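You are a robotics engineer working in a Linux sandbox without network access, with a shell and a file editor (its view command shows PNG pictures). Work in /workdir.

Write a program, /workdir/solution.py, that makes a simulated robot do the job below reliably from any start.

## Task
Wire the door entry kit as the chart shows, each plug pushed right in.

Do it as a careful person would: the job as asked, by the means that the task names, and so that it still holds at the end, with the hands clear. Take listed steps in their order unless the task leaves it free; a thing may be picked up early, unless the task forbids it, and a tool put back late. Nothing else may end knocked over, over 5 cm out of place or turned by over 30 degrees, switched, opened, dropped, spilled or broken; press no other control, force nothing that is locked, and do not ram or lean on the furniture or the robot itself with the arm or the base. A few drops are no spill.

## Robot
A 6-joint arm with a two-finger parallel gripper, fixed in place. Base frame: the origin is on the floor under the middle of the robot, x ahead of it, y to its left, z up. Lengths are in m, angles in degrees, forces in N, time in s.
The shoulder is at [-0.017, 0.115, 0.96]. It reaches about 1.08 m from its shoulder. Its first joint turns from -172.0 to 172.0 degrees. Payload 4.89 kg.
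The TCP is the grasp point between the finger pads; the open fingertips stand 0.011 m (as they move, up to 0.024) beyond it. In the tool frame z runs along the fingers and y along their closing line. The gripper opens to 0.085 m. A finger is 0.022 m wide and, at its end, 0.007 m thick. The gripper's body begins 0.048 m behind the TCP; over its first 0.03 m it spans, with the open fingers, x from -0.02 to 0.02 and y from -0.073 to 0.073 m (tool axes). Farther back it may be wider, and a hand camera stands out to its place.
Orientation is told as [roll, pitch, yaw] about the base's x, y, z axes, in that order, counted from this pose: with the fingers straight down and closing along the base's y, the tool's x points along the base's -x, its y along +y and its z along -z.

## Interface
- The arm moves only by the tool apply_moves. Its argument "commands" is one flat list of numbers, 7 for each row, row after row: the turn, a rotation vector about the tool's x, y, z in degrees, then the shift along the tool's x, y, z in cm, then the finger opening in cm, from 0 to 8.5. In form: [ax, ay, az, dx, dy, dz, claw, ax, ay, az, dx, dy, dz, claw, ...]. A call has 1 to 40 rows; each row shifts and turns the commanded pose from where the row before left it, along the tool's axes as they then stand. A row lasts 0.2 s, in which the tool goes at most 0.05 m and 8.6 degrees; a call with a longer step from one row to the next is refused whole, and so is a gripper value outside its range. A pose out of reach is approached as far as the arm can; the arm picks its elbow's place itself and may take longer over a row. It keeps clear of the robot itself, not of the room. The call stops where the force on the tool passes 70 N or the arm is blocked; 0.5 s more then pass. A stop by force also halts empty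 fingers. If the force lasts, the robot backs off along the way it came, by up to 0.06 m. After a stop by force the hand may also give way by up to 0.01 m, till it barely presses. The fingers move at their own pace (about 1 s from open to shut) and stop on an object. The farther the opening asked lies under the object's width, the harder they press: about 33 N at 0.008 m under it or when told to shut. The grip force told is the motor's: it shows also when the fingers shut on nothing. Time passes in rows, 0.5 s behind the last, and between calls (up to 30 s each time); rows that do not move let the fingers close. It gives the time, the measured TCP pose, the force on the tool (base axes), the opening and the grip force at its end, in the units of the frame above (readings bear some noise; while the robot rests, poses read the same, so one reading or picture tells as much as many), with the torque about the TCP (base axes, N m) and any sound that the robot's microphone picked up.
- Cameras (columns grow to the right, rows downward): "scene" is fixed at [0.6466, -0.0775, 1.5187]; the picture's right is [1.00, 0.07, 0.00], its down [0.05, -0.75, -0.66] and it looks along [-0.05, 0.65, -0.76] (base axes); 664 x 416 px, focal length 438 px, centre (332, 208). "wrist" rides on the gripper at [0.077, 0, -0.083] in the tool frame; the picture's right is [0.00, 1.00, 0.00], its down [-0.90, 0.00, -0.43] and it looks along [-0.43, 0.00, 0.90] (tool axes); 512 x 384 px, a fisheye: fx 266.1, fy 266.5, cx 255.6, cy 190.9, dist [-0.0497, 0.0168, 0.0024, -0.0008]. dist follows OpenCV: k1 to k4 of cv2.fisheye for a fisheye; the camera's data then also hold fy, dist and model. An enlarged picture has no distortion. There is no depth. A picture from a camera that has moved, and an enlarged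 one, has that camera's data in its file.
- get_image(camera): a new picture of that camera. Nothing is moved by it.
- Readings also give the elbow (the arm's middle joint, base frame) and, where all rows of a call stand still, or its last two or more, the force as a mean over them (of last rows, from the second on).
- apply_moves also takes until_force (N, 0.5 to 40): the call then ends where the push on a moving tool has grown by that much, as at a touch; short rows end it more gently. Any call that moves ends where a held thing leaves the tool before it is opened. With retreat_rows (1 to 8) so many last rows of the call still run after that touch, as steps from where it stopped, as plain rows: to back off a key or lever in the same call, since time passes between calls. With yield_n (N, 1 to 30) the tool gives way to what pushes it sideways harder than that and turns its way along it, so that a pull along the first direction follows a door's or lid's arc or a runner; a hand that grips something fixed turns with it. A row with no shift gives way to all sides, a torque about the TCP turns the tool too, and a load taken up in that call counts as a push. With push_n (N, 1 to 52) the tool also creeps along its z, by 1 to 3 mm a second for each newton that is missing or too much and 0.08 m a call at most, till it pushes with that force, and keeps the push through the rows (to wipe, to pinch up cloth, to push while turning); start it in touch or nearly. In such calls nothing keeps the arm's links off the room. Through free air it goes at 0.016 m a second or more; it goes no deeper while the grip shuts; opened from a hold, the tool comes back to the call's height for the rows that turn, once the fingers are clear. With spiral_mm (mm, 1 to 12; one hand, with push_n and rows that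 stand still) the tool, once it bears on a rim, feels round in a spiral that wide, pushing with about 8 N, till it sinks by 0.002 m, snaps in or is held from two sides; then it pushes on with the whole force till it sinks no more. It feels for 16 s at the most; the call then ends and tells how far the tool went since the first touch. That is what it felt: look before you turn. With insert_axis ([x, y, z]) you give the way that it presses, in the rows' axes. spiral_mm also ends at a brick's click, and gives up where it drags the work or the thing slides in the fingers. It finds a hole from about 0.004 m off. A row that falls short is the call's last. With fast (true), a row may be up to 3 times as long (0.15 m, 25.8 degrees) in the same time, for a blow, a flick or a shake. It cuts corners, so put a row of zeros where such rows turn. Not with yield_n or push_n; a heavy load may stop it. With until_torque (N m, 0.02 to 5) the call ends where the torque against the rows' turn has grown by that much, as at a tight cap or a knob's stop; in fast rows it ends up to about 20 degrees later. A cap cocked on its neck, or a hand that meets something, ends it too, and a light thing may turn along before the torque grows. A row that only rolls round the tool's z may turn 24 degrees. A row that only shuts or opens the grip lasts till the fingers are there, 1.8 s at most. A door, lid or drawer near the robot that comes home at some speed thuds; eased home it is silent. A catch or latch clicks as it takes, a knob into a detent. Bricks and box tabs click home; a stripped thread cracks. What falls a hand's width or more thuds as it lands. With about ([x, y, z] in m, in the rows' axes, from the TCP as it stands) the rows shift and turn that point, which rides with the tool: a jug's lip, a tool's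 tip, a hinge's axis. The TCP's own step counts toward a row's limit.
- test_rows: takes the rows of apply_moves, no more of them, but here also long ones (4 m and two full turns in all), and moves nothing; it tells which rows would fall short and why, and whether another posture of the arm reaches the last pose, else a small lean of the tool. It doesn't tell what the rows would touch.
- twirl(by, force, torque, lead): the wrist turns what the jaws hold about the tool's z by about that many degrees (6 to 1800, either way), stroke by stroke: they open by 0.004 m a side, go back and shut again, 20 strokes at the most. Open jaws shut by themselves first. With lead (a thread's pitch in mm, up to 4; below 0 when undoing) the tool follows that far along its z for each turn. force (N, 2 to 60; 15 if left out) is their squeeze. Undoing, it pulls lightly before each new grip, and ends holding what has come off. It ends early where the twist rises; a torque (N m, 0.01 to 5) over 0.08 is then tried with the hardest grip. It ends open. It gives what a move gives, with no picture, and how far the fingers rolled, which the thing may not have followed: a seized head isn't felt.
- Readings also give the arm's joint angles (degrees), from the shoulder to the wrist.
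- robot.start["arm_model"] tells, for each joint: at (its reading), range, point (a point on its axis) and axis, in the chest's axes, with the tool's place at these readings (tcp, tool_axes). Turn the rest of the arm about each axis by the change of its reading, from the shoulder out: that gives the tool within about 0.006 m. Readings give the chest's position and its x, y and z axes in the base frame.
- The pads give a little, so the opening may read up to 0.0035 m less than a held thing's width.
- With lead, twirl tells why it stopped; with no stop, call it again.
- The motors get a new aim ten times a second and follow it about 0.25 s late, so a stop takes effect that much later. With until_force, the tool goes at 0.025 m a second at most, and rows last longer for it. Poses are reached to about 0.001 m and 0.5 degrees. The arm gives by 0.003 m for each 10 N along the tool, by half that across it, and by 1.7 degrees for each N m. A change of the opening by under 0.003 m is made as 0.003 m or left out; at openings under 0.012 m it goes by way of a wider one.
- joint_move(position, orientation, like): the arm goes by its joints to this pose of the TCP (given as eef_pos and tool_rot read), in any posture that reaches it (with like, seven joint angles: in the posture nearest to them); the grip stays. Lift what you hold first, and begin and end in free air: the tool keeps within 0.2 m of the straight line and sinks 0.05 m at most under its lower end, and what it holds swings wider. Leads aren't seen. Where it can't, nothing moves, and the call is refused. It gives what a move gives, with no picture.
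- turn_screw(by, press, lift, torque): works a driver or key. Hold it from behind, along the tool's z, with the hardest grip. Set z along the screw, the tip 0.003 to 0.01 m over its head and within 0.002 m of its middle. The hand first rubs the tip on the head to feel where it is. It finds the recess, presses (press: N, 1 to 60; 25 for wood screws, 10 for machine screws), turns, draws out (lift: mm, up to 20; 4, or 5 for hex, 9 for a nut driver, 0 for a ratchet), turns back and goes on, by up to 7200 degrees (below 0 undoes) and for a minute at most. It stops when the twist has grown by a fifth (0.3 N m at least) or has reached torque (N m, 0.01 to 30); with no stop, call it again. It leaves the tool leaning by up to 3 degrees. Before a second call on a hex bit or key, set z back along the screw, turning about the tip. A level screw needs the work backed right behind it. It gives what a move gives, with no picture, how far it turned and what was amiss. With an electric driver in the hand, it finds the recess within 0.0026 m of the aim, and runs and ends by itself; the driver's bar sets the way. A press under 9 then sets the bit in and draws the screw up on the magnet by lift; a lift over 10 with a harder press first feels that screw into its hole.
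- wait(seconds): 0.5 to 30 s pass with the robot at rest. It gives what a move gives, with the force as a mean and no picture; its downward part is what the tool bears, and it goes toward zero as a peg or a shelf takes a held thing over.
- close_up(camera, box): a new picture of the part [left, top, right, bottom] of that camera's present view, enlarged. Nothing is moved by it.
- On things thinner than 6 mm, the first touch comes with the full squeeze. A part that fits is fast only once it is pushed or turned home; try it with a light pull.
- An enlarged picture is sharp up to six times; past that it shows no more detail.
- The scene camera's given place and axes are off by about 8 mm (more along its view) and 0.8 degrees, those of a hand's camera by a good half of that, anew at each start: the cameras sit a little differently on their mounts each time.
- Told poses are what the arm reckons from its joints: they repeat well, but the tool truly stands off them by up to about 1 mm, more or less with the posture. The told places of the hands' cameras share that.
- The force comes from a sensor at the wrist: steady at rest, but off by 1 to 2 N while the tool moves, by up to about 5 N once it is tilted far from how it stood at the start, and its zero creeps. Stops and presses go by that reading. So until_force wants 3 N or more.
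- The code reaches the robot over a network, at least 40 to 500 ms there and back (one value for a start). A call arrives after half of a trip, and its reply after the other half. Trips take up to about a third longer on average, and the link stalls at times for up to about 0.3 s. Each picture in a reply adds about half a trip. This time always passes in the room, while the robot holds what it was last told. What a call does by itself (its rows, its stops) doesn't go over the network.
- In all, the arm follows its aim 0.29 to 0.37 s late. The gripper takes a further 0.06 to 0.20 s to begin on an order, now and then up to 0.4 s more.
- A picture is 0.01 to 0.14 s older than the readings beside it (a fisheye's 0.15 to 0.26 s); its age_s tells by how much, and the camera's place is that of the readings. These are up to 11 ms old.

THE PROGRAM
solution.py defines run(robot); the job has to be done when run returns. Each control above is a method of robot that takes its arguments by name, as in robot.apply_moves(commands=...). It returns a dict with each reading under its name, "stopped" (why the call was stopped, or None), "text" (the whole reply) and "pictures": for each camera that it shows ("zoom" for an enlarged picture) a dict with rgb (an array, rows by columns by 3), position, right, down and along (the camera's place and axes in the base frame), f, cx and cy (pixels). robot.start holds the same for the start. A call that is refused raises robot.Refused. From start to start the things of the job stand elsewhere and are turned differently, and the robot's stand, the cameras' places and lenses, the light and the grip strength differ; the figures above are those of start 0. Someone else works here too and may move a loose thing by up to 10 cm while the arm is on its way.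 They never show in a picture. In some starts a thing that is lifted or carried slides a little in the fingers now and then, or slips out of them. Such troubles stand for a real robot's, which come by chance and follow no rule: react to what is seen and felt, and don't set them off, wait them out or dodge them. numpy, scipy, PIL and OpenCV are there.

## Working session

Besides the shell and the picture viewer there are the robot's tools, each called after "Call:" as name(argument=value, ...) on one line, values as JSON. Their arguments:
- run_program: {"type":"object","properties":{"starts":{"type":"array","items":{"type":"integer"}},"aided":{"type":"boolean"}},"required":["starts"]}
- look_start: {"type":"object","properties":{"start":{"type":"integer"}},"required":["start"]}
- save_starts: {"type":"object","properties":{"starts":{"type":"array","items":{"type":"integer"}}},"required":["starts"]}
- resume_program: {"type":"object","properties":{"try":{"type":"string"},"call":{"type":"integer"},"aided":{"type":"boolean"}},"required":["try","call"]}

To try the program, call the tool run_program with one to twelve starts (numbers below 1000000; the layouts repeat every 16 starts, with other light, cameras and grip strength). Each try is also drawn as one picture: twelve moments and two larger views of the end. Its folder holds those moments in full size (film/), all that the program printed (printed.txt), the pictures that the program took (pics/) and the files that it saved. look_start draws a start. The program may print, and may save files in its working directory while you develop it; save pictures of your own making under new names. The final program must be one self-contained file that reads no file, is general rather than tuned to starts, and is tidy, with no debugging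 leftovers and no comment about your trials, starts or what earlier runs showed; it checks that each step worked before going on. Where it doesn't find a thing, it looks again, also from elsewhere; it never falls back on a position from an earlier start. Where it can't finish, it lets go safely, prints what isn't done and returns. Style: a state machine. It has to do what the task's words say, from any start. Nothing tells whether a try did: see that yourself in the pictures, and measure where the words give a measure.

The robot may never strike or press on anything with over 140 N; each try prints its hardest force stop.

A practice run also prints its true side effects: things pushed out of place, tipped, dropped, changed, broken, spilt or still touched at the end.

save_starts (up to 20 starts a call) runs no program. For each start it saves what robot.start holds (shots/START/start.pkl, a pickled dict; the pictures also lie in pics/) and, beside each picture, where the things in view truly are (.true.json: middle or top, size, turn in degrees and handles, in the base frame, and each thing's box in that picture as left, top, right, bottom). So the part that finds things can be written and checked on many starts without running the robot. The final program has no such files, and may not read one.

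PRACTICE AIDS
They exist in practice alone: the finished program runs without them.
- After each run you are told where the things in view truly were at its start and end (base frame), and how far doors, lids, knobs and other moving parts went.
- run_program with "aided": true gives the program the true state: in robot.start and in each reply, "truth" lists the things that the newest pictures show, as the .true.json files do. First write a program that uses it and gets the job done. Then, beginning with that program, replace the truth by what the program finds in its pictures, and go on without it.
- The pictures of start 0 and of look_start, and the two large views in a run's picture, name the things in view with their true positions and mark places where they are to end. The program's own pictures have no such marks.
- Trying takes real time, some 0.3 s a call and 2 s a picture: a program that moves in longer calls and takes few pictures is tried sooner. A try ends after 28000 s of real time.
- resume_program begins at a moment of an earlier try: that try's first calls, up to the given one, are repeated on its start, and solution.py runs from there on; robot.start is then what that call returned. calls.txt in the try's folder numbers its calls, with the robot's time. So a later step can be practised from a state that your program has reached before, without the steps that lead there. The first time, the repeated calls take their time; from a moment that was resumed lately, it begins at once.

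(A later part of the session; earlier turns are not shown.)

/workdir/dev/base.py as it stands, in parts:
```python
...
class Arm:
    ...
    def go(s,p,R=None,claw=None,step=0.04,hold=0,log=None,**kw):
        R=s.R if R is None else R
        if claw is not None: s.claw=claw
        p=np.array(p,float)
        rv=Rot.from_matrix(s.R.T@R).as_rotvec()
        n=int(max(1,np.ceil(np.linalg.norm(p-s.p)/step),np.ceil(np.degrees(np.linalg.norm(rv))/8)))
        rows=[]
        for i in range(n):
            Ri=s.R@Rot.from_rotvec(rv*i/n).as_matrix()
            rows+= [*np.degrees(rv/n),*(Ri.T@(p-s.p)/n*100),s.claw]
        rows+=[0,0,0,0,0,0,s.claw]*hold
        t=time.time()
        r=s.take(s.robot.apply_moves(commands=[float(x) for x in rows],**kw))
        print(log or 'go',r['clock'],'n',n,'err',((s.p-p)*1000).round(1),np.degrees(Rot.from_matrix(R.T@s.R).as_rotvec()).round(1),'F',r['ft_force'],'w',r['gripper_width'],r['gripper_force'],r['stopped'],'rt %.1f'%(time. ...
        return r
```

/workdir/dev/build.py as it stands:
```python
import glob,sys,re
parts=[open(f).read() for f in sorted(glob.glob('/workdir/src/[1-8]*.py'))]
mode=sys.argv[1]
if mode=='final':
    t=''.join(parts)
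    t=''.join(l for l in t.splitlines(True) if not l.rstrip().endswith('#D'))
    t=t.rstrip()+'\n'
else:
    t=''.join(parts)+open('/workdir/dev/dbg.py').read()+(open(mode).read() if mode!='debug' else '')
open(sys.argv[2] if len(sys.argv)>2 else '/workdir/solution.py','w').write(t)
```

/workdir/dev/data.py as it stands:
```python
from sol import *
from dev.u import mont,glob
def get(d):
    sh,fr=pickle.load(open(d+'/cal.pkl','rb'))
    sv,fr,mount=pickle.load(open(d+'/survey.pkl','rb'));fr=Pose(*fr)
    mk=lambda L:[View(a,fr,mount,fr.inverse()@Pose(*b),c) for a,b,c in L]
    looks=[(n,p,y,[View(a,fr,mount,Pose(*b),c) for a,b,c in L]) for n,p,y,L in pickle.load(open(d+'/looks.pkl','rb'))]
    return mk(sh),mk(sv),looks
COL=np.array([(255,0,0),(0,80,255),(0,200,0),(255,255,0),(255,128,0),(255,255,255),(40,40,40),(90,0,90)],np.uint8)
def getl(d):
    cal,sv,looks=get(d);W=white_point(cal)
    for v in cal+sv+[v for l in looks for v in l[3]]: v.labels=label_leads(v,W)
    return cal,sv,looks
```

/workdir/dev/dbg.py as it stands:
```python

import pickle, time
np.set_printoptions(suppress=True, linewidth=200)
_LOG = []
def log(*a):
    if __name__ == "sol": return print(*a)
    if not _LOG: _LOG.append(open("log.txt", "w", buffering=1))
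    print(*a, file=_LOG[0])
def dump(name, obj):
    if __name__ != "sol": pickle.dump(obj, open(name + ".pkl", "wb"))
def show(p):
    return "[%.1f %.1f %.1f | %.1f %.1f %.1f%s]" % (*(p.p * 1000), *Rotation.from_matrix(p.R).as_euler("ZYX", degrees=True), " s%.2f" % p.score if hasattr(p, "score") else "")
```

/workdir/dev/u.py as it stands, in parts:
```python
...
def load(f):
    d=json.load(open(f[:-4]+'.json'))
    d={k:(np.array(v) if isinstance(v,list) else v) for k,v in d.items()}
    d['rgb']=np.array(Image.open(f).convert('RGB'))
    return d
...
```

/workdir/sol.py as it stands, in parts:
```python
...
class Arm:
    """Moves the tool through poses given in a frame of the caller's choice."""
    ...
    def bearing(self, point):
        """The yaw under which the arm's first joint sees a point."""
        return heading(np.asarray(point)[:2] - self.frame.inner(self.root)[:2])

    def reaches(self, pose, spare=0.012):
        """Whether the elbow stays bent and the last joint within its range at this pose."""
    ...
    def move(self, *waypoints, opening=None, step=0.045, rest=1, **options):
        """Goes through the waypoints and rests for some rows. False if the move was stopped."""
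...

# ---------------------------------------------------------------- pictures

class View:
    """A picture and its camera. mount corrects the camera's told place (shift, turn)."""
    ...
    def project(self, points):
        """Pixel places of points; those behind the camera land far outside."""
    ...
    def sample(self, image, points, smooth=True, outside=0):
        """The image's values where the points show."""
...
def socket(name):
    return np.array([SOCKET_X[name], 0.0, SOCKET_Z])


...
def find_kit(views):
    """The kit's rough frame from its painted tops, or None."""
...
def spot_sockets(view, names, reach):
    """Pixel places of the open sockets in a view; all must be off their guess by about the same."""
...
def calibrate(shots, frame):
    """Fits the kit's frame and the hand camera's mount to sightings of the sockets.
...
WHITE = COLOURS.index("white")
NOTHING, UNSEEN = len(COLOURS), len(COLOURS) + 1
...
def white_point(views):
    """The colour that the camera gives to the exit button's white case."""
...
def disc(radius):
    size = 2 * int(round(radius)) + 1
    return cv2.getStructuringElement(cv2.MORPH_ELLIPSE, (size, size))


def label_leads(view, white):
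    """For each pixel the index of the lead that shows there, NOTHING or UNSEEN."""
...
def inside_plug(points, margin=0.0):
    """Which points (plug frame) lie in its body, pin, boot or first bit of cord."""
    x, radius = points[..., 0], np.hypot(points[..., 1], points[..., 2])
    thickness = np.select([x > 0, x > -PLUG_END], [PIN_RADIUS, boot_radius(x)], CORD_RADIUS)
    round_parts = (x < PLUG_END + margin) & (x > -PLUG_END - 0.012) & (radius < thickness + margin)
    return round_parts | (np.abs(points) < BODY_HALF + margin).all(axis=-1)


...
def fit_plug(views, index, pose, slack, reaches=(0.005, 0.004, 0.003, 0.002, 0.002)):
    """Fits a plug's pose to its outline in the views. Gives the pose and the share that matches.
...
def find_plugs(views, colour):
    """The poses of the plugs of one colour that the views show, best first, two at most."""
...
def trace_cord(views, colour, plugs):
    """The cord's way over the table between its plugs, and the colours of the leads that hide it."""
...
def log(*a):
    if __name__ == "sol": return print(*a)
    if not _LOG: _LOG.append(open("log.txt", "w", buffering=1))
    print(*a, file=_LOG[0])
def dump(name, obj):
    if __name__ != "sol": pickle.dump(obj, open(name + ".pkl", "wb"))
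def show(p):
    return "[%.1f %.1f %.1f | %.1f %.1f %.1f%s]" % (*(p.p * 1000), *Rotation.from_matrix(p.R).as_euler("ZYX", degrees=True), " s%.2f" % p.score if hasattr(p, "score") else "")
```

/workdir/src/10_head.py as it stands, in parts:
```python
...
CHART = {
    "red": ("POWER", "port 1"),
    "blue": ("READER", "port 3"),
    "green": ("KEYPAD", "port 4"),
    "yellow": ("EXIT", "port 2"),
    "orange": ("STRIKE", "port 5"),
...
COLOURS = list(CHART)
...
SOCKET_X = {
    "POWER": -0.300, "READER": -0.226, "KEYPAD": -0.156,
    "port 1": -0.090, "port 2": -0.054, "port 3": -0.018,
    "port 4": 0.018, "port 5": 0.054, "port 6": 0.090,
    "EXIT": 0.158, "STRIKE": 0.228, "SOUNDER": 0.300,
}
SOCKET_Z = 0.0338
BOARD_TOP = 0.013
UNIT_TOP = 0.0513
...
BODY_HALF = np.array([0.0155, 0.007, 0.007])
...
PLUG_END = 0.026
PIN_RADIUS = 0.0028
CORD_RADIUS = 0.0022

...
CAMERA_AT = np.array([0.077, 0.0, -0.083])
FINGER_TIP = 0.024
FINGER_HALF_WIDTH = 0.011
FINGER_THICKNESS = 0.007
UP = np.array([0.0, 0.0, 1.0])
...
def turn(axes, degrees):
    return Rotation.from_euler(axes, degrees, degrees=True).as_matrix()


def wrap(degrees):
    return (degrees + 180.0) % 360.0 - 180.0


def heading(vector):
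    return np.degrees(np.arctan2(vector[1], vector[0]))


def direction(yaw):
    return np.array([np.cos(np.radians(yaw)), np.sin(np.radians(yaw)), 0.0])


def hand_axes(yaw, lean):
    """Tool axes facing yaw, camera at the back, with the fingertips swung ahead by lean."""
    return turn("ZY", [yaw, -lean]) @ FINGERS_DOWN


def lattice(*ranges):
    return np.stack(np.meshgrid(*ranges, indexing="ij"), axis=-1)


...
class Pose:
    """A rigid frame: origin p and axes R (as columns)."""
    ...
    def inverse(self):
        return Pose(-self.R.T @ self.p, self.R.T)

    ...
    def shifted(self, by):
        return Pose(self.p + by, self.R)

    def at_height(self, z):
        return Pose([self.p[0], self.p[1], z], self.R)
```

```bash
cd /workdir; sed -i 's/^CORD_RADIUS = 0.0022/CORD_RADIUS = 0.0022\nCORD_LENGTH = 0.34/' src/10_head.py; cat > src/70_plan.py <<'E'
# ---------------------------------------------------------------- choosing the order

def seat(name):
    """The pose of a plug that is right in."""
    return Pose(socket(name) - [0, BODY_HALF[0], 0], turn("z", 90))


def span(colour):
    return sorted(SOCKET_X[name] for name in CHART[colour])


def wired_loop(colour):
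    """How a lead will hang, seen from above, once both plugs are in."""
    left, right = span(colour)
    radius = (right - left) / 2
    straight = BODY_HALF[0] + PLUG_END + (CORD_LENGTH - np.pi * radius) / 2
    angles = np.linspace(0, np.pi, 60)
    arc = np.column_stack([left + radius - radius * np.cos(angles), -straight - radius * np.sin(angles)])
    return np.vstack([np.linspace([left, 0], arc[0], 12), arc, np.linspace(arc[-1], [right, 0], 12)])


def hindrance(first, later, loose, above):
    """How much wiring one lead first gets in the way of a later one."""
    loop = wired_loop(first)
    cost = 3.0 * (later in above.get(first, ()))
    gap = max(span(first)[0] - span(later)[1], span(later)[0] - span(first)[1])
    for plug in loose[later]:
        depth = cv2.pointPolygonTest((loop * 1000).astype(np.float32), tuple(plug.p[:2] * 1000), True) / 1000
        if depth > -0.005:
            cost += np.interp(gap, [-0.1, 0.0, 0.07], [1.0, 3.0, 12.0])
        if abs(depth) < 0.025:
            cost += np.interp(plug.p[1], [-0.11, -0.06], [1.0, 5.0])
    return cost


def best_order(loose, above):
    """The order of the loose leads in which they get least in each other's way."""
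    costs = {pair: hindrance(*pair, loose, above) for pair in itertools.permutations(loose, 2)}
    order = min(itertools.permutations(loose), key=lambda order: sum(map(costs.get, itertools.combinations(order, 2))))
    log("order", order, {p: round(float(costs[p]), 1) for p in itertools.combinations(order, 2) if costs[p]}, {k: v for k, v in above.items() if v})  #D
    return order


E
cat > src/75_grasp.py <<'E'
# ---------------------------------------------------------------- planning a grasp

class Surroundings:
    """Height maps of what lies around a plug, in a level frame under its middle (x toward its pin)."""

    CELL = 0.00125

    def __init__(self, views, colour, plug, taken):
        self.plug = plug
        self.frame = Pose([plug.p[0], plug.p[1], 0.0], turn("z", heading(plug.R[:, 0])))
        heights = np.arange(0.002, 0.062, 0.0015)
        local = lattice(np.arange(-0.09, 0.075, self.CELL), np.arange(-0.07, 0.0701, self.CELL), heights)
        points = self.frame.outer(local)
        labels = np.array([view.sample(self.swollen(view), points, smooth=False, outside=UNSEEN) for view in views])
        colours = labels.min(axis=0)
        agree = (labels == colours).sum(axis=0)
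        unseen = (labels == UNSEEN).sum(axis=0)
        solid = (colours < NOTHING) & (agree >= 2) & (agree + unseen == len(views))
        own = colours == COLOURS.index(colour)
        itself = own & (np.abs(local[..., 1]) < 0.012) & (np.abs(local[..., 0]) < PLUG_END)
        itself |= (colours == WHITE) & inside_plug(plug.inner(points), 0.004)
        solid &= ~itself
        self.x, self.y = local[:, :, 0, 0], local[:, :, 0, 1]
        self.top = (solid * heights).max(axis=2)
        self.foreign_top = ((solid & ~own) * heights).max(axis=2)
        self.unknown = (unseen[:, :, heights < 0.02] >= len(views) - 1).mean(axis=2) > 0.5
        ground = points[:, :, 0]
        self.fixed_top = np.where((np.abs(ground[..., 0]) < 0.36) & (ground[..., 1] > -0.007), BOARD_TOP, 0.0)
        self.fixed_top[(np.abs(ground[..., 0]) < 0.338) & (ground[..., 1] > -0.001)] = UNIT_TOP
        for name in taken:
            self.fixed_top[(np.abs(ground[..., 0] - SOCKET_X[name]) < 0.008) & (ground[..., 1] > -0.032)] = UNIT_TOP
            self.fixed_top[(np.abs(ground[..., 0] - SOCKET_X[name]) < 0.004) & (ground[..., 1] > -0.052)] = UNIT_TOP

    @staticmethod
    def swollen(view):
        """The view's labels with the leads a little wider, so that the views agree on thin cords."""
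        return np.where(view.labels == NOTHING, cv2.erode(view.labels, disc(view.picture["f"] / 300)), view.labels)

    def swept(self, start, end, inner, outer):
        """The cells that the fingers' strip inner < |y| < outer covers on a way along x or y."""
        (x0, y0), (x1, y1) = np.minimum(start, end), np.maximum(start, end)
        along = (self.x > x0 - FINGER_HALF_WIDTH - 0.001) & (self.x < x1 + FINGER_HALF_WIDTH + 0.0005)
        return along & (self.y > y0 - outer) & (self.y < y1 + outer) & ~((self.y > y1 - inner) & (self.y < y0 + inner))

    def way_cost(self, landing, grip, opening, floor, lean):
        """The trouble of landing there, moving over the plug's axis, and sliding along it to the grip."""
        inner, outer = opening / 2 - 0.001, opening / 2 + FINGER_THICKNESS + 0.001
        on_axis, end = (landing[0], 0.0), (grip, 0.0)
        plug_top = self.plug.p[2] + BODY_HALF[2]
        level = plug_top + 0.002 if landing[1] else floor
        overhang = (landing[0] - np.tan(np.radians(lean)) * 0.03, landing[1])
        across = self.swept(landing, on_axis, -1, outer)
        lanes = self.swept(on_axis, end, inner, outer)
        if (self.fixed_top[across] > level).any() or (self.fixed_top[self.swept(on_axis, end, -1, outer)] > floor).any():
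            return np.inf
        tall = self.top > floor + 0.002
        high = self.foreign_top > plug_top + 0.007
        cost = 1.0 * (self.top > level + 0.002)[self.swept(landing, landing, inner, outer)].sum()
        cost += 1.0 * (self.foreign_top > max(level, self.plug.p[2]) + 0.002)[self.swept(landing, landing, -1, inner)].sum()
        cost += 0.7 * high[self.swept(landing, overhang, -1, outer + 0.003)].sum()
        cost += 0.1 * self.unknown[self.swept(landing, landing, -1, outer)].sum()
        if landing[1]:
            cost += 3 + 1.0 * (tall & ~high)[self.swept(on_axis, on_axis, inner, outer)].sum()
        cost += 0.04 * (tall & ~high)[lanes].sum()
        cost += 0.25 * (tall & ~high)[self.swept(end, end, BODY_HALF[1] + 0.001, inner)].sum()
        return cost + 80 * (abs(landing[0] - grip) + abs(landing[1]))

    def best_way(self, lean):
        """(cost, landing, grip, opening, floor) of the least troubled way to the plug.

        grip is the place along the plug, floor the height of the fingertips' lowest corner.
        """
        bottom = self.plug.p[2] - BODY_HALF[2]
        styles = [(cost_a + cost_b + cost_c, grip, opening, bottom + lift)
                  for grip, cost_a in ((-0.002, 0.0), (0.002, 0.6), (-0.007, 1.0))
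                  for opening, cost_b in ((0.023, 0.0), (0.019, 0.8))
                  for lift, cost_c in ((0.0013, 0.0), (0.0052, 2.0))]
        ways = [(cost + self.way_cost((grip, 0.0), grip, *rest, lean), (grip, 0.0), grip, *rest)
                for cost, grip, *rest in styles]
        if min(ways)[0] > 3:
            landings = [(x, 0.0) for x in np.arange(-0.066, 0.056, 0.004)]
            landings += [(x, y) for x in (-0.04, -0.025, -0.012, -0.002, 0.012)
                         for y in (-0.042, -0.034, -0.026, -0.018, -0.01, 0.01, 0.018, 0.026, 0.034, 0.042)]
            ways += [(1 + cost + self.way_cost(landing, *rest, lean), landing, *rest)
                     for landing in landings for cost, *rest in styles]
        return min(ways)


def pinch_pose(frame, place, floor, lean):
    """The hand's pose with the middle of its fingertips over place and their lowest corner at floor."""
    axes = hand_axes(0.0, lean)
    tips = np.array([*place, floor + FINGER_HALF_WIDTH * abs(np.sin(np.radians(lean)))])
    return frame @ Pose(tips - axes[:, 2] * FINGER_TIP, axes)


def squared_up(hold):
    """A plug's pose in the tool frame once the pads have centred it and laid its sides flat."""
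    ahead = hold.R[:, 0] * [1, 0, 1]
    ahead /= np.linalg.norm(ahead)
    return Pose(hold.p * [1, 0, 1], np.transpose([ahead, [0, 1, 0], np.cross(ahead, [0, 1, 0])]))


E
cat > src/80_job.py <<'E'
# ---------------------------------------------------------------- the job

HOVER = 0.1
CARRY = 0.075
STANDOFF = 0.016


class Job:
    """The state machine: each state does one step, checks it and returns the next state."""

    def __init__(self, robot):
        self.robot = robot
        self.arm = Arm(robot)
        self.mount, self.white = np.zeros(6), None
        self.seated = set()
        self.loose, self.above = {}, {}
        self.tries = dict.fromkeys(COLOURS, 0)
        self.colour = self.target = self.plug = self.hold = None

    # ---- helpers

    def shot(self):
        picture = self.robot.get_image(camera="wrist")["pictures"]["wrist"]
        return picture, self.arm.frame @ self.arm.pose, self.arm.width

    def labelled(self, picture, opening):
        view = View(picture, self.arm.frame, self.mount, self.arm.pose, opening)
        view.labels = label_leads(view, self.white)
        note(self, view)  #D
        return view

    def close_up(self, point, half_size):
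        """An enlarged wrist picture of what lies within half_size of a point."""
        first = self.robot.start["pictures"]["wrist"]
        view = View(first, mount=self.mount)
        view.camera = self.arm.pose @ self.first_pose.inverse() @ view.camera
        half = min(150.0, half_size * first["f"] / np.linalg.norm(point - view.camera.p))
        middle = np.clip(view.project(point), half, np.array(view.rgb.shape[1::-1]) - half)
        box = [int(edge) for edge in (*(middle - half), *(middle + half))]
        picture = self.robot.close_up(camera="wrist", box=box)["pictures"]["zoom"]
        return self.labelled(picture, self.arm.width + 0.003 * (self.hold is not None))

    def reachable(self, position, yaw, lean=0.0):
        """The hand at a place, leaning no more than the arm's reach asks for."""
        for swing in (0.0, 0.5, 1.0):
            for more in np.arange(lean, 36, 3.0):
                pose = Pose(position, hand_axes(yaw + swing * wrap(self.arm.bearing(position) - yaw), more))
                if self.arm.reaches(pose):
                    return pose
        return pose

    def sighting(self, target, yaw, lean, distance, slant):
        """The hand's pose that has its camera see target under slant degrees from the fingers' line."""
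        sight = np.array([-np.sin(np.radians(slant)), 0, np.cos(np.radians(slant))])
        for more in np.arange(lean, 46, 2.5):
            axes = hand_axes(yaw, more)
            pose = Pose(np.asarray(target) - axes @ (CAMERA_AT + distance * sight), axes)
            if self.arm.reaches(pose):
                break
        return pose

    def rise(self, height=HOVER):
        aim = self.arm.aim
        if aim.p[2] < height - 0.002:
            self.arm.move(aim.at_height(height), step=0.025, rest=0)

    def open_sockets(self, colour):
        return [name for name in CHART[colour] if name not in self.seated]

    # ---- states

    def locate(self):
        """Finds the kit roughly, and makes sure of it from above before the hand goes near."""
        arm = self.arm
        self.first_pose = arm.pose
        views = [View(picture) for picture in self.robot.start["pictures"].values()]
        rough = find_kit(views)
        views = []
        for x in (-0.02, 0.22):
            place = rough.outer([x, -0.1, 0])
            arm.move(self.reachable([*place[:2], self.first_pose.p[2]], heading(rough.R[:, 1]), 12), rest=2)
            views.append(View(self.shot()[0]))
        self.rough = find_kit(views)
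        assert np.linalg.norm(self.rough.p - rough.p) < 0.06
        return self.measure

    def measure(self):
        """Looks at the sockets from several sides to fix the kit's place and the camera's mount."""
        arm = self.arm
        arm.frame = self.rough
        shots = []
        for x, *look in ((0.22, 90, 25, 0.2, 25), (0.2, 140, 20, 0.2, 28), (0.05, 40, 30, 0.2, 28), (0, 90, -5, 0.2, 42),
                         (0, 90, 38, 0.18, 12), (-0.05, 140, 30, 0.2, 28), (-0.2, 40, 20, 0.2, 28), (-0.22, 90, 25, 0.2, 25)):
            assert arm.move(self.sighting([x, 0, SOCKET_Z], *look), rest=2)
            shots.append(self.shot())
        arm.frame, self.mount = calibrate(shots, arm.frame)
        self.white = white_point([View(picture, arm.frame, self.mount, arm.frame.inverse() @ hand, opening)
                                  for picture, hand, opening in shots])
        return self.survey

    def survey(self):
        """Looks over the whole strip in front of the kit and lists the loose plugs."""
        self.rise()
        views = []
        stations = np.array([-0.33, -0.165, 0.0, 0.165, 0.33])
        for x in stations if self.arm.aim.p[0] < 0 else stations[::-1]:
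            self.arm.move(self.reachable([x, -0.14, 0.175], 90, -8), opening=0.085, step=0.049)
            views.append(self.labelled(self.shot()[0], self.arm.width))
        self.loose, self.above = {}, {}
        for colour in COLOURS:
            plugs = find_plugs(views, colour)
            log("  ", colour, *map(show, plugs))  #D
            plugs = [plug for plug in plugs if all(np.linalg.norm(plug.p - seat(name).p) > 0.012 for name in self.seated)]
            if self.open_sockets(colour) and plugs and self.tries[colour] < 6:
                self.loose[colour] = plugs[:len(self.open_sockets(colour))]
                if len(self.loose[colour]) == 2:
                    self.above[colour] = trace_cord(views, colour, plugs)[1]
        return self.choose

    def choose(self):
        """Picks the next plug and its socket."""
        if not self.loose:
            return self.finish
        begun = [colour for colour in self.loose if len(self.open_sockets(colour)) == 1]
        self.colour = begun[0] if begun else best_order(self.loose, self.above)[0]
        plugs = sorted(self.loose[self.colour], key=lambda plug: plug.p[0])
        sockets = sorted(self.open_sockets(self.colour), key=SOCKET_X.get)
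        end = -1 if np.mean([plug.p[0] for plug in plugs]) < np.mean(span(self.colour)) else 0
        self.plug, self.target = plugs[end], sockets[end]
        self.tries[self.colour] += 1
        log("CHOOSE", self.colour, self.target, show(self.plug))  #D
        return self.inspect

    def inspect(self):
        """Takes three close pictures of the plug, and plans how the fingers get to it."""
        arm = self.arm
        yaw = heading(self.plug.R[:, 0])
        facing = 90 + np.clip(wrap(yaw - 90), -60, 60)
        views = []
        for ahead, aside in ((0.035, 0.055), (0.035, -0.055), (-0.005, 0.0)):
            side = aside * np.sign((arm.aim.p if not views else views[0].hand.p) @ direction(facing + 90) - self.plug.p @ direction(facing + 90))
            place = self.plug.p + ahead * direction(facing) + side * direction(facing + 90)
            arm.move(self.reachable([*place[:2], HOVER + 0.005], facing), opening=0.023)
            views.append(self.close_up(self.plug.p - 0.008 * direction(yaw), 0.08))
        plugs = [plug for plug in find_plugs(views, self.colour) if np.linalg.norm(plug.p - self.plug.p) < 0.03]
        log("  inspect", *map(show, plugs))  #D
        if not plugs:
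            return self.survey
        self.plug = min(plugs, key=lambda plug: np.linalg.norm(plug.p - self.plug.p))
        self.around = Surroundings(views, self.colour, self.plug, self.seated)
        nose_up = np.degrees(np.arcsin(self.plug.R[2, 0]))
        for self.lean in np.arange(max(0.0, nose_up), 31, 2.0):
            pinch = pinch_pose(self.around.frame, (0.0, 0.0), self.plug.p[2] - BODY_HALF[2], self.lean)
            pushing = seat(self.target).shifted([0, 0.012, 0]) @ self.plug.inverse() @ pinch
            if all(arm.reaches(pose, 0.02) for pose in (pinch, pinch.at_height(HOVER), pushing, pushing.at_height(HOVER))):
                break
        self.way = self.around.best_way(self.lean)
        log("  way", round(self.way[0], 1), (np.hstack(self.way[1:]) * 1000).round(1), "lean", round(self.lean, 1))  #D
        if not np.isfinite(self.way[0]):
            return self.survey
        return self.grasp

    def grasp(self):
        """Brings the fingers round the plug, makes sure that it is still there, and grips it."""
        arm, frame = self.arm, self.around.frame
        _, landing, grip, opening, floor = self.way
        index = COLOURS.index(self.colour)
        level = self.plug.p[2] + BODY_HALF[2] + 0.002
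        places = [(landing, level), ((landing[0], 0.0), level)] if landing[1] else []
        places += [((landing[0], 0.0), floor)] + ([((grip, 0.0), floor)] if landing[0] != grip else [])
        path = [pinch_pose(frame, *place, self.lean) for place in places]
        clear = max(level, self.around.top[self.around.swept(landing, landing, -1, 0.022)].max()) + 0.004
        arm.move(path[0].at_height(HOVER), pinch_pose(frame, landing, clear, self.lean), opening=opening, step=0.025, rest=0)
        if not arm.move(*path, step=0.005, until_force=7):
            return self.back_off
        view = self.close_up(self.plug.p, 0.036)
        plug, match = fit_plug([view], index, self.plug, [0.006, 0.003, 0.0002, 1, 1, 10])
        log("  between", show(plug), round(match, 2), arm.force.round(1))  #D
        if match < 0.4:
            return self.back_off
        moved = frame.inner(plug.p)[0]
        if abs(moved) > 0.0015:
            arm.move(arm.aim.shifted(moved * frame.R[:, 0]), step=0.005, until_force=7)
        arm.move(opening=0.0, rest=2)
        log("  grip", arm.width, arm.reply["gripper_force"], arm.force.round(1))  #D
        if abs(arm.width - 2 * BODY_HALF[1]) > 0.0012:
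            return self.back_off
        self.hold = squared_up(arm.pose.inverse() @ plug)
        log("  hold0", show(arm.pose @ self.hold), show(arm.pose @ self.see_hold()[0]))  #D
        return self.carry

    def see_hold(self):
        """The held plug's pose in the tool frame, how well it matches, and the picture."""
        hand = self.arm.pose
        view = self.close_up((hand @ self.hold).outer([0.006, 0, 0]), 0.036)
        plug, match = fit_plug([view], COLOURS.index(self.colour), hand @ self.hold, [0.003, 0.0005, 0.002, 0.3, 6, 0.5])
        return hand.inverse() @ plug, match, view

    def back_off(self):
        """Lets go and lifts the hand clear."""
        self.hold = None
        self.arm.move(opening=max(0.021, self.arm.width + 0.004), rest=2)
        return self.survey

    def carry(self):
        """Carries the plug over the other leads to just before its socket."""
        arm = self.arm
        grasp = self.hold.inverse()
        lifted = arm.aim.shifted((CARRY - self.plug.p[2]) * UP)
        over = seat(self.target).shifted([0, -0.04, 0]).at_height(CARRY) @ grasp
        before = seat(self.target).shifted([0, -STANDOFF, 0]) @ grasp
        for pose in (lifted, over, before):
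            if not arm.move(pose, step=0.02):
                return self.back_off
            log("  carry", arm.width, arm.force.round(1))  #D
        return self.align

    def align(self):
        """Looks at plug and socket together, and lines the pin up with the hole."""
        arm = self.arm
        hold, match, view = self.see_hold()
        log("  hold", show(arm.pose @ self.hold), show(arm.pose @ hold), round(match, 2), true(self))  #D
        if match < 0.4 or arm.width < 0.012:
            return self.back_off
        self.seat = seat(self.target)
        for place in spot_sockets(view, [self.target], (0.003, 0.003)).values():
            ray = view.ray(*place)
            self.seat = self.seat.shifted(view.camera.p - ray * view.camera.p[1] / ray[1] - socket(self.target))
            log("  socket", ((self.seat.p - seat(self.target).p) * 1000).round(1))  #D
        self.hold = hold
        arm.move(self.seat.shifted([0, -0.013, 0]) @ hold.inverse(), step=0.005, rest=2)
        return self.push

    def push(self):
        """Enters the pin gently, then pushes harder and harder until the plug is home."""
        arm = self.arm
        home = self.seat @ self.hold.inverse()
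        idle = arm.force
        for depth in (-0.007, -0.003, 0.001, 0.004, 0.007, 0.009):
            arm.move(home.shifted([0, depth, 0]), step=0.002, rest=2)
            short = (home.p - arm.pose.p)[1]
            force = (idle - arm.force)[1]
            log("  push", depth, round(short * 1000, 1), (arm.force - idle).round(1), arm.reply.get("heard"))  #D
            if "snap" in str(arm.reply.get("heard")) or force > 48:
                break
        if short < 0.003:
            self.seated.add(self.target)
        arm.move(home.shifted([0, -short, 0]), step=0.003, rest=2)
        log("  relaxed", (arm.force - idle).round(1))  #D
        return self.release

    def release(self):
        """Lets the plug go and looks whether it sits flush."""
        self.hold = None
        self.arm.move(opening=0.021, rest=2)
        self.arm.move(self.arm.aim.shifted([0, 0, 0.04]), step=0.02)
        view = self.close_up(self.seat.p, 0.036)
        plug, match = fit_plug([view], COLOURS.index(self.colour), self.seat, [0.006, 0.001, 0.0002, 3, 0.5, 1])
        log("  SEATED", self.colour, self.target, show(plug), round(match, 2), true(self))  #D
        return self.survey

    def finish(self):
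        self.rise()
        print("not done:", [name for name in SOCKET_X if name not in self.seated])
        return None


def run(robot):
    robot = Spy(robot)  #D
    state = Job(robot).locate
    while state is not None:
        log(state.__name__, robot.stamp())  #D
        state = state()
E
cat >> dev/dbg.py <<'E'
class Spy:
    def __init__(s, robot):
        s.r = robot; s.start = robot.start; s.Refused = robot.Refused; s.calls = 0; s.pics = 0; s.t0 = time.time(); s.clock = 0; s.truth = None
    def __getattr__(s, name):
        def call(**kw):
            r = getattr(s.r, name)(**kw); s.calls += 1; s.pics += bool(r.get("pictures")); s.clock = r.get("clock", s.clock)
            if r.get("pictures"): s.truth = r.get("truth")
            if r.get("heard") and "snap" not in str(r["heard"]): log("HEARD", r["heard"])
            return r
        return call
    def stamp(s): return "call %d pic %d t %.0f real %.0f" % (s.calls, s.pics, s.clock, time.time() - s.t0)
def note(job, view):
    pickle.dump((job.robot.pics, job.arm.frame.p, job.arm.frame.R, job.mount, view.hand.p, view.hand.R, view.opening, job.white), open("views.pkl", "ab"))
def true(job):
    return [((job.arm.frame.inner(x["centre"]) * 1000).round(1).tolist(), x["tilt"]) for x in job.robot.truth or [] if x["name"] == job.colour + " plug"]
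E
cat >> dev/data.py <<'E'
from dev.u import load
def views(d,ids):
    f=open(d+'/views.pkl','rb');M={}
    try:
        while True: r=pickle.load(f);M[r[0]]=r
    except EOFError: pass
    out=[]
    for i in ids:
        _,fp,fR,m,hp,hR,o,W=M[i]
        v=View(load(glob.glob(d+'/pics/%03d_*.png'%i)[0]),Pose(fp,fR),m,Pose(hp,hR),o);v.white=W;v.labels=label_leads(v,W);out.append(v)
    return out
E
python3 dev/build.py debug; cp solution.py sol.py
```

```text
(no output)
```

Call:
run_program(starts=[0,13], aided=true)

```text
start 0: the program ran to its end; ended at 661 s after 544 calls; force stops 0; side effects: none; picture: runs/008_start0/film.png
truly, at the start (base frame, m): red lead middle [0.415, 0.615, 0.744]; red plug middle [0.489, 0.715, 0.747], turned -57.0 degrees; red plug middle [0.523, 0.629, 0.747], turned -52.0 degrees; blue lead middle [0.584, 0.486, 0.746]; blue plug middle [0.608, 0.575, 0.747], turned -21.0 degrees; blue plug middle [0.692, 0.543, 0.747], turned -21.0 degrees; green lead middle [0.37, 0.687, 0.744]; green plug middle [0.391, 0.807, 0.747], turned -29.0 degrees; green plug middle [0.463, 0.748, 0.747], turned -29.0 degrees; yellow lead middle [0.738, 0.216, 0.743]; yellow plug middle [0.726, 0.332, 0.747], turned -17.0 degrees; yellow plug middle [0.812, 0.306, 0.747], turned -17.0 degrees; orange lead middle [0.494, 0.425, 0.742]; orange plug middle [0.592, 0.487, 0.747], turned -81.0 degrees; orange plug middle [0.606, 0.398, 0.747], turned -81.0 degrees; white lead middle [0.481, 0.555, 0.744]
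truly, at the end (base frame, m): red lead middle [0.452, 0.721, 0.766]; red plug middle [0.427, 0.851, 0.774], turned 116.0 degrees; red plug middle [0.575, 0.702, 0.773], turned 49.0 degrees; blue lead middle [0.482, 0.665, 0.761]; blue plug middle [0.479, 0.799, 0.774], turned -44.0 degrees; blue plug middle [0.626, 0.652, 0.774], turned -45.0 degrees; green lead middle [0.508, 0.646, 0.757]; green plug middle [0.529, 0.749, 0.774], turned -45.0 degrees; green plug middle [0.651, 0.626, 0.774], turned -46.0 degrees; yellow lead middle [0.609, 0.535, 0.759]; yellow plug middle [0.601, 0.677, 0.774], turned -44.0 degrees; yellow plug middle [0.75, 0.527, 0.775], turned -46.0 degrees; orange lead middle [0.608, 0.497, 0.749]; orange plug middle [0.503, 0.636, 0.75], turned 27.0 degrees; orange plug middle [0.78, 0.471, 0.747], turned -85.0 degrees; white lead middle [0.708, 0.436, 0.756]
not done: ['port 5']

start 13: the program ran to its end; ended at 917 s after 525 calls; force stops 0; side effects: none; picture: runs/008_start13/film.png
truly, at the start (base frame, m): red lead middle [0.43, 0.468, 0.744]; red plug middle [0.478, 0.574, 0.747], turned -47.0 degrees; red plug middle [0.539, 0.508, 0.747], turned -47.0 degrees; blue lead middle [0.594, 0.359, 0.743]; blue plug middle [0.644, 0.467, 0.747], turned -50.0 degrees; blue plug middle [0.707, 0.388, 0.747], turned -50.0 degrees; green lead middle [0.3, 0.682, 0.743]; green plug middle [0.356, 0.784, 0.747], turned -52.0 degrees; green plug middle [0.412, 0.714, 0.747], turned -52.0 degrees; yellow lead middle [0.695, 0.188, 0.743]; yellow plug middle [0.744, 0.294, 0.747], turned -43.0 degrees; yellow plug middle [0.803, 0.228, 0.747], turned -48.0 degrees; orange lead middle [0.679, 0.309, 0.744];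 orange plug middle [0.672, 0.426, 0.747], turned -18.0 degrees; orange plug middle [0.757, 0.395, 0.747], turned -19.0 degrees; white lead middle [0.508, 0.479, 0.743]
truly, at the end (base frame, m): red lead middle [0.473, 0.601, 0.757]; red plug middle [0.462, 0.745, 0.774], turned -44.0 degrees; red plug middle [0.61, 0.596, 0.774], turned -45.0 degrees; blue lead middle [0.522, 0.55, 0.759]; blue plug middle [0.515, 0.692, 0.774], turned -44.0 degrees; blue plug middle [0.661, 0.546, 0.774], turned -45.0 degrees; green lead middle [0.554, 0.511, 0.756]; green plug middle [0.564, 0.643, 0.774], turned -44.0 degrees; green plug middle [0.687, 0.52, 0.774], turned -46.0 degrees; yellow lead middle [0.611, 0.415, 0.753]; yellow plug middle [0.636, 0.571, 0.775], turned -45.0 degrees; yellow plug middle [0.743, 0.317, 0.747], turned -106.0 degrees; orange lead middle [0.701, 0.365, 0.759]; orange plug middle [0.712, 0.494, 0.775], turned -45.0 degrees; orange plug middle [0.835, 0.372, 0.774], turned -46.0 degrees; white lead middle [0.734, 0.351, 0.768]
not done: ['EXIT']
```

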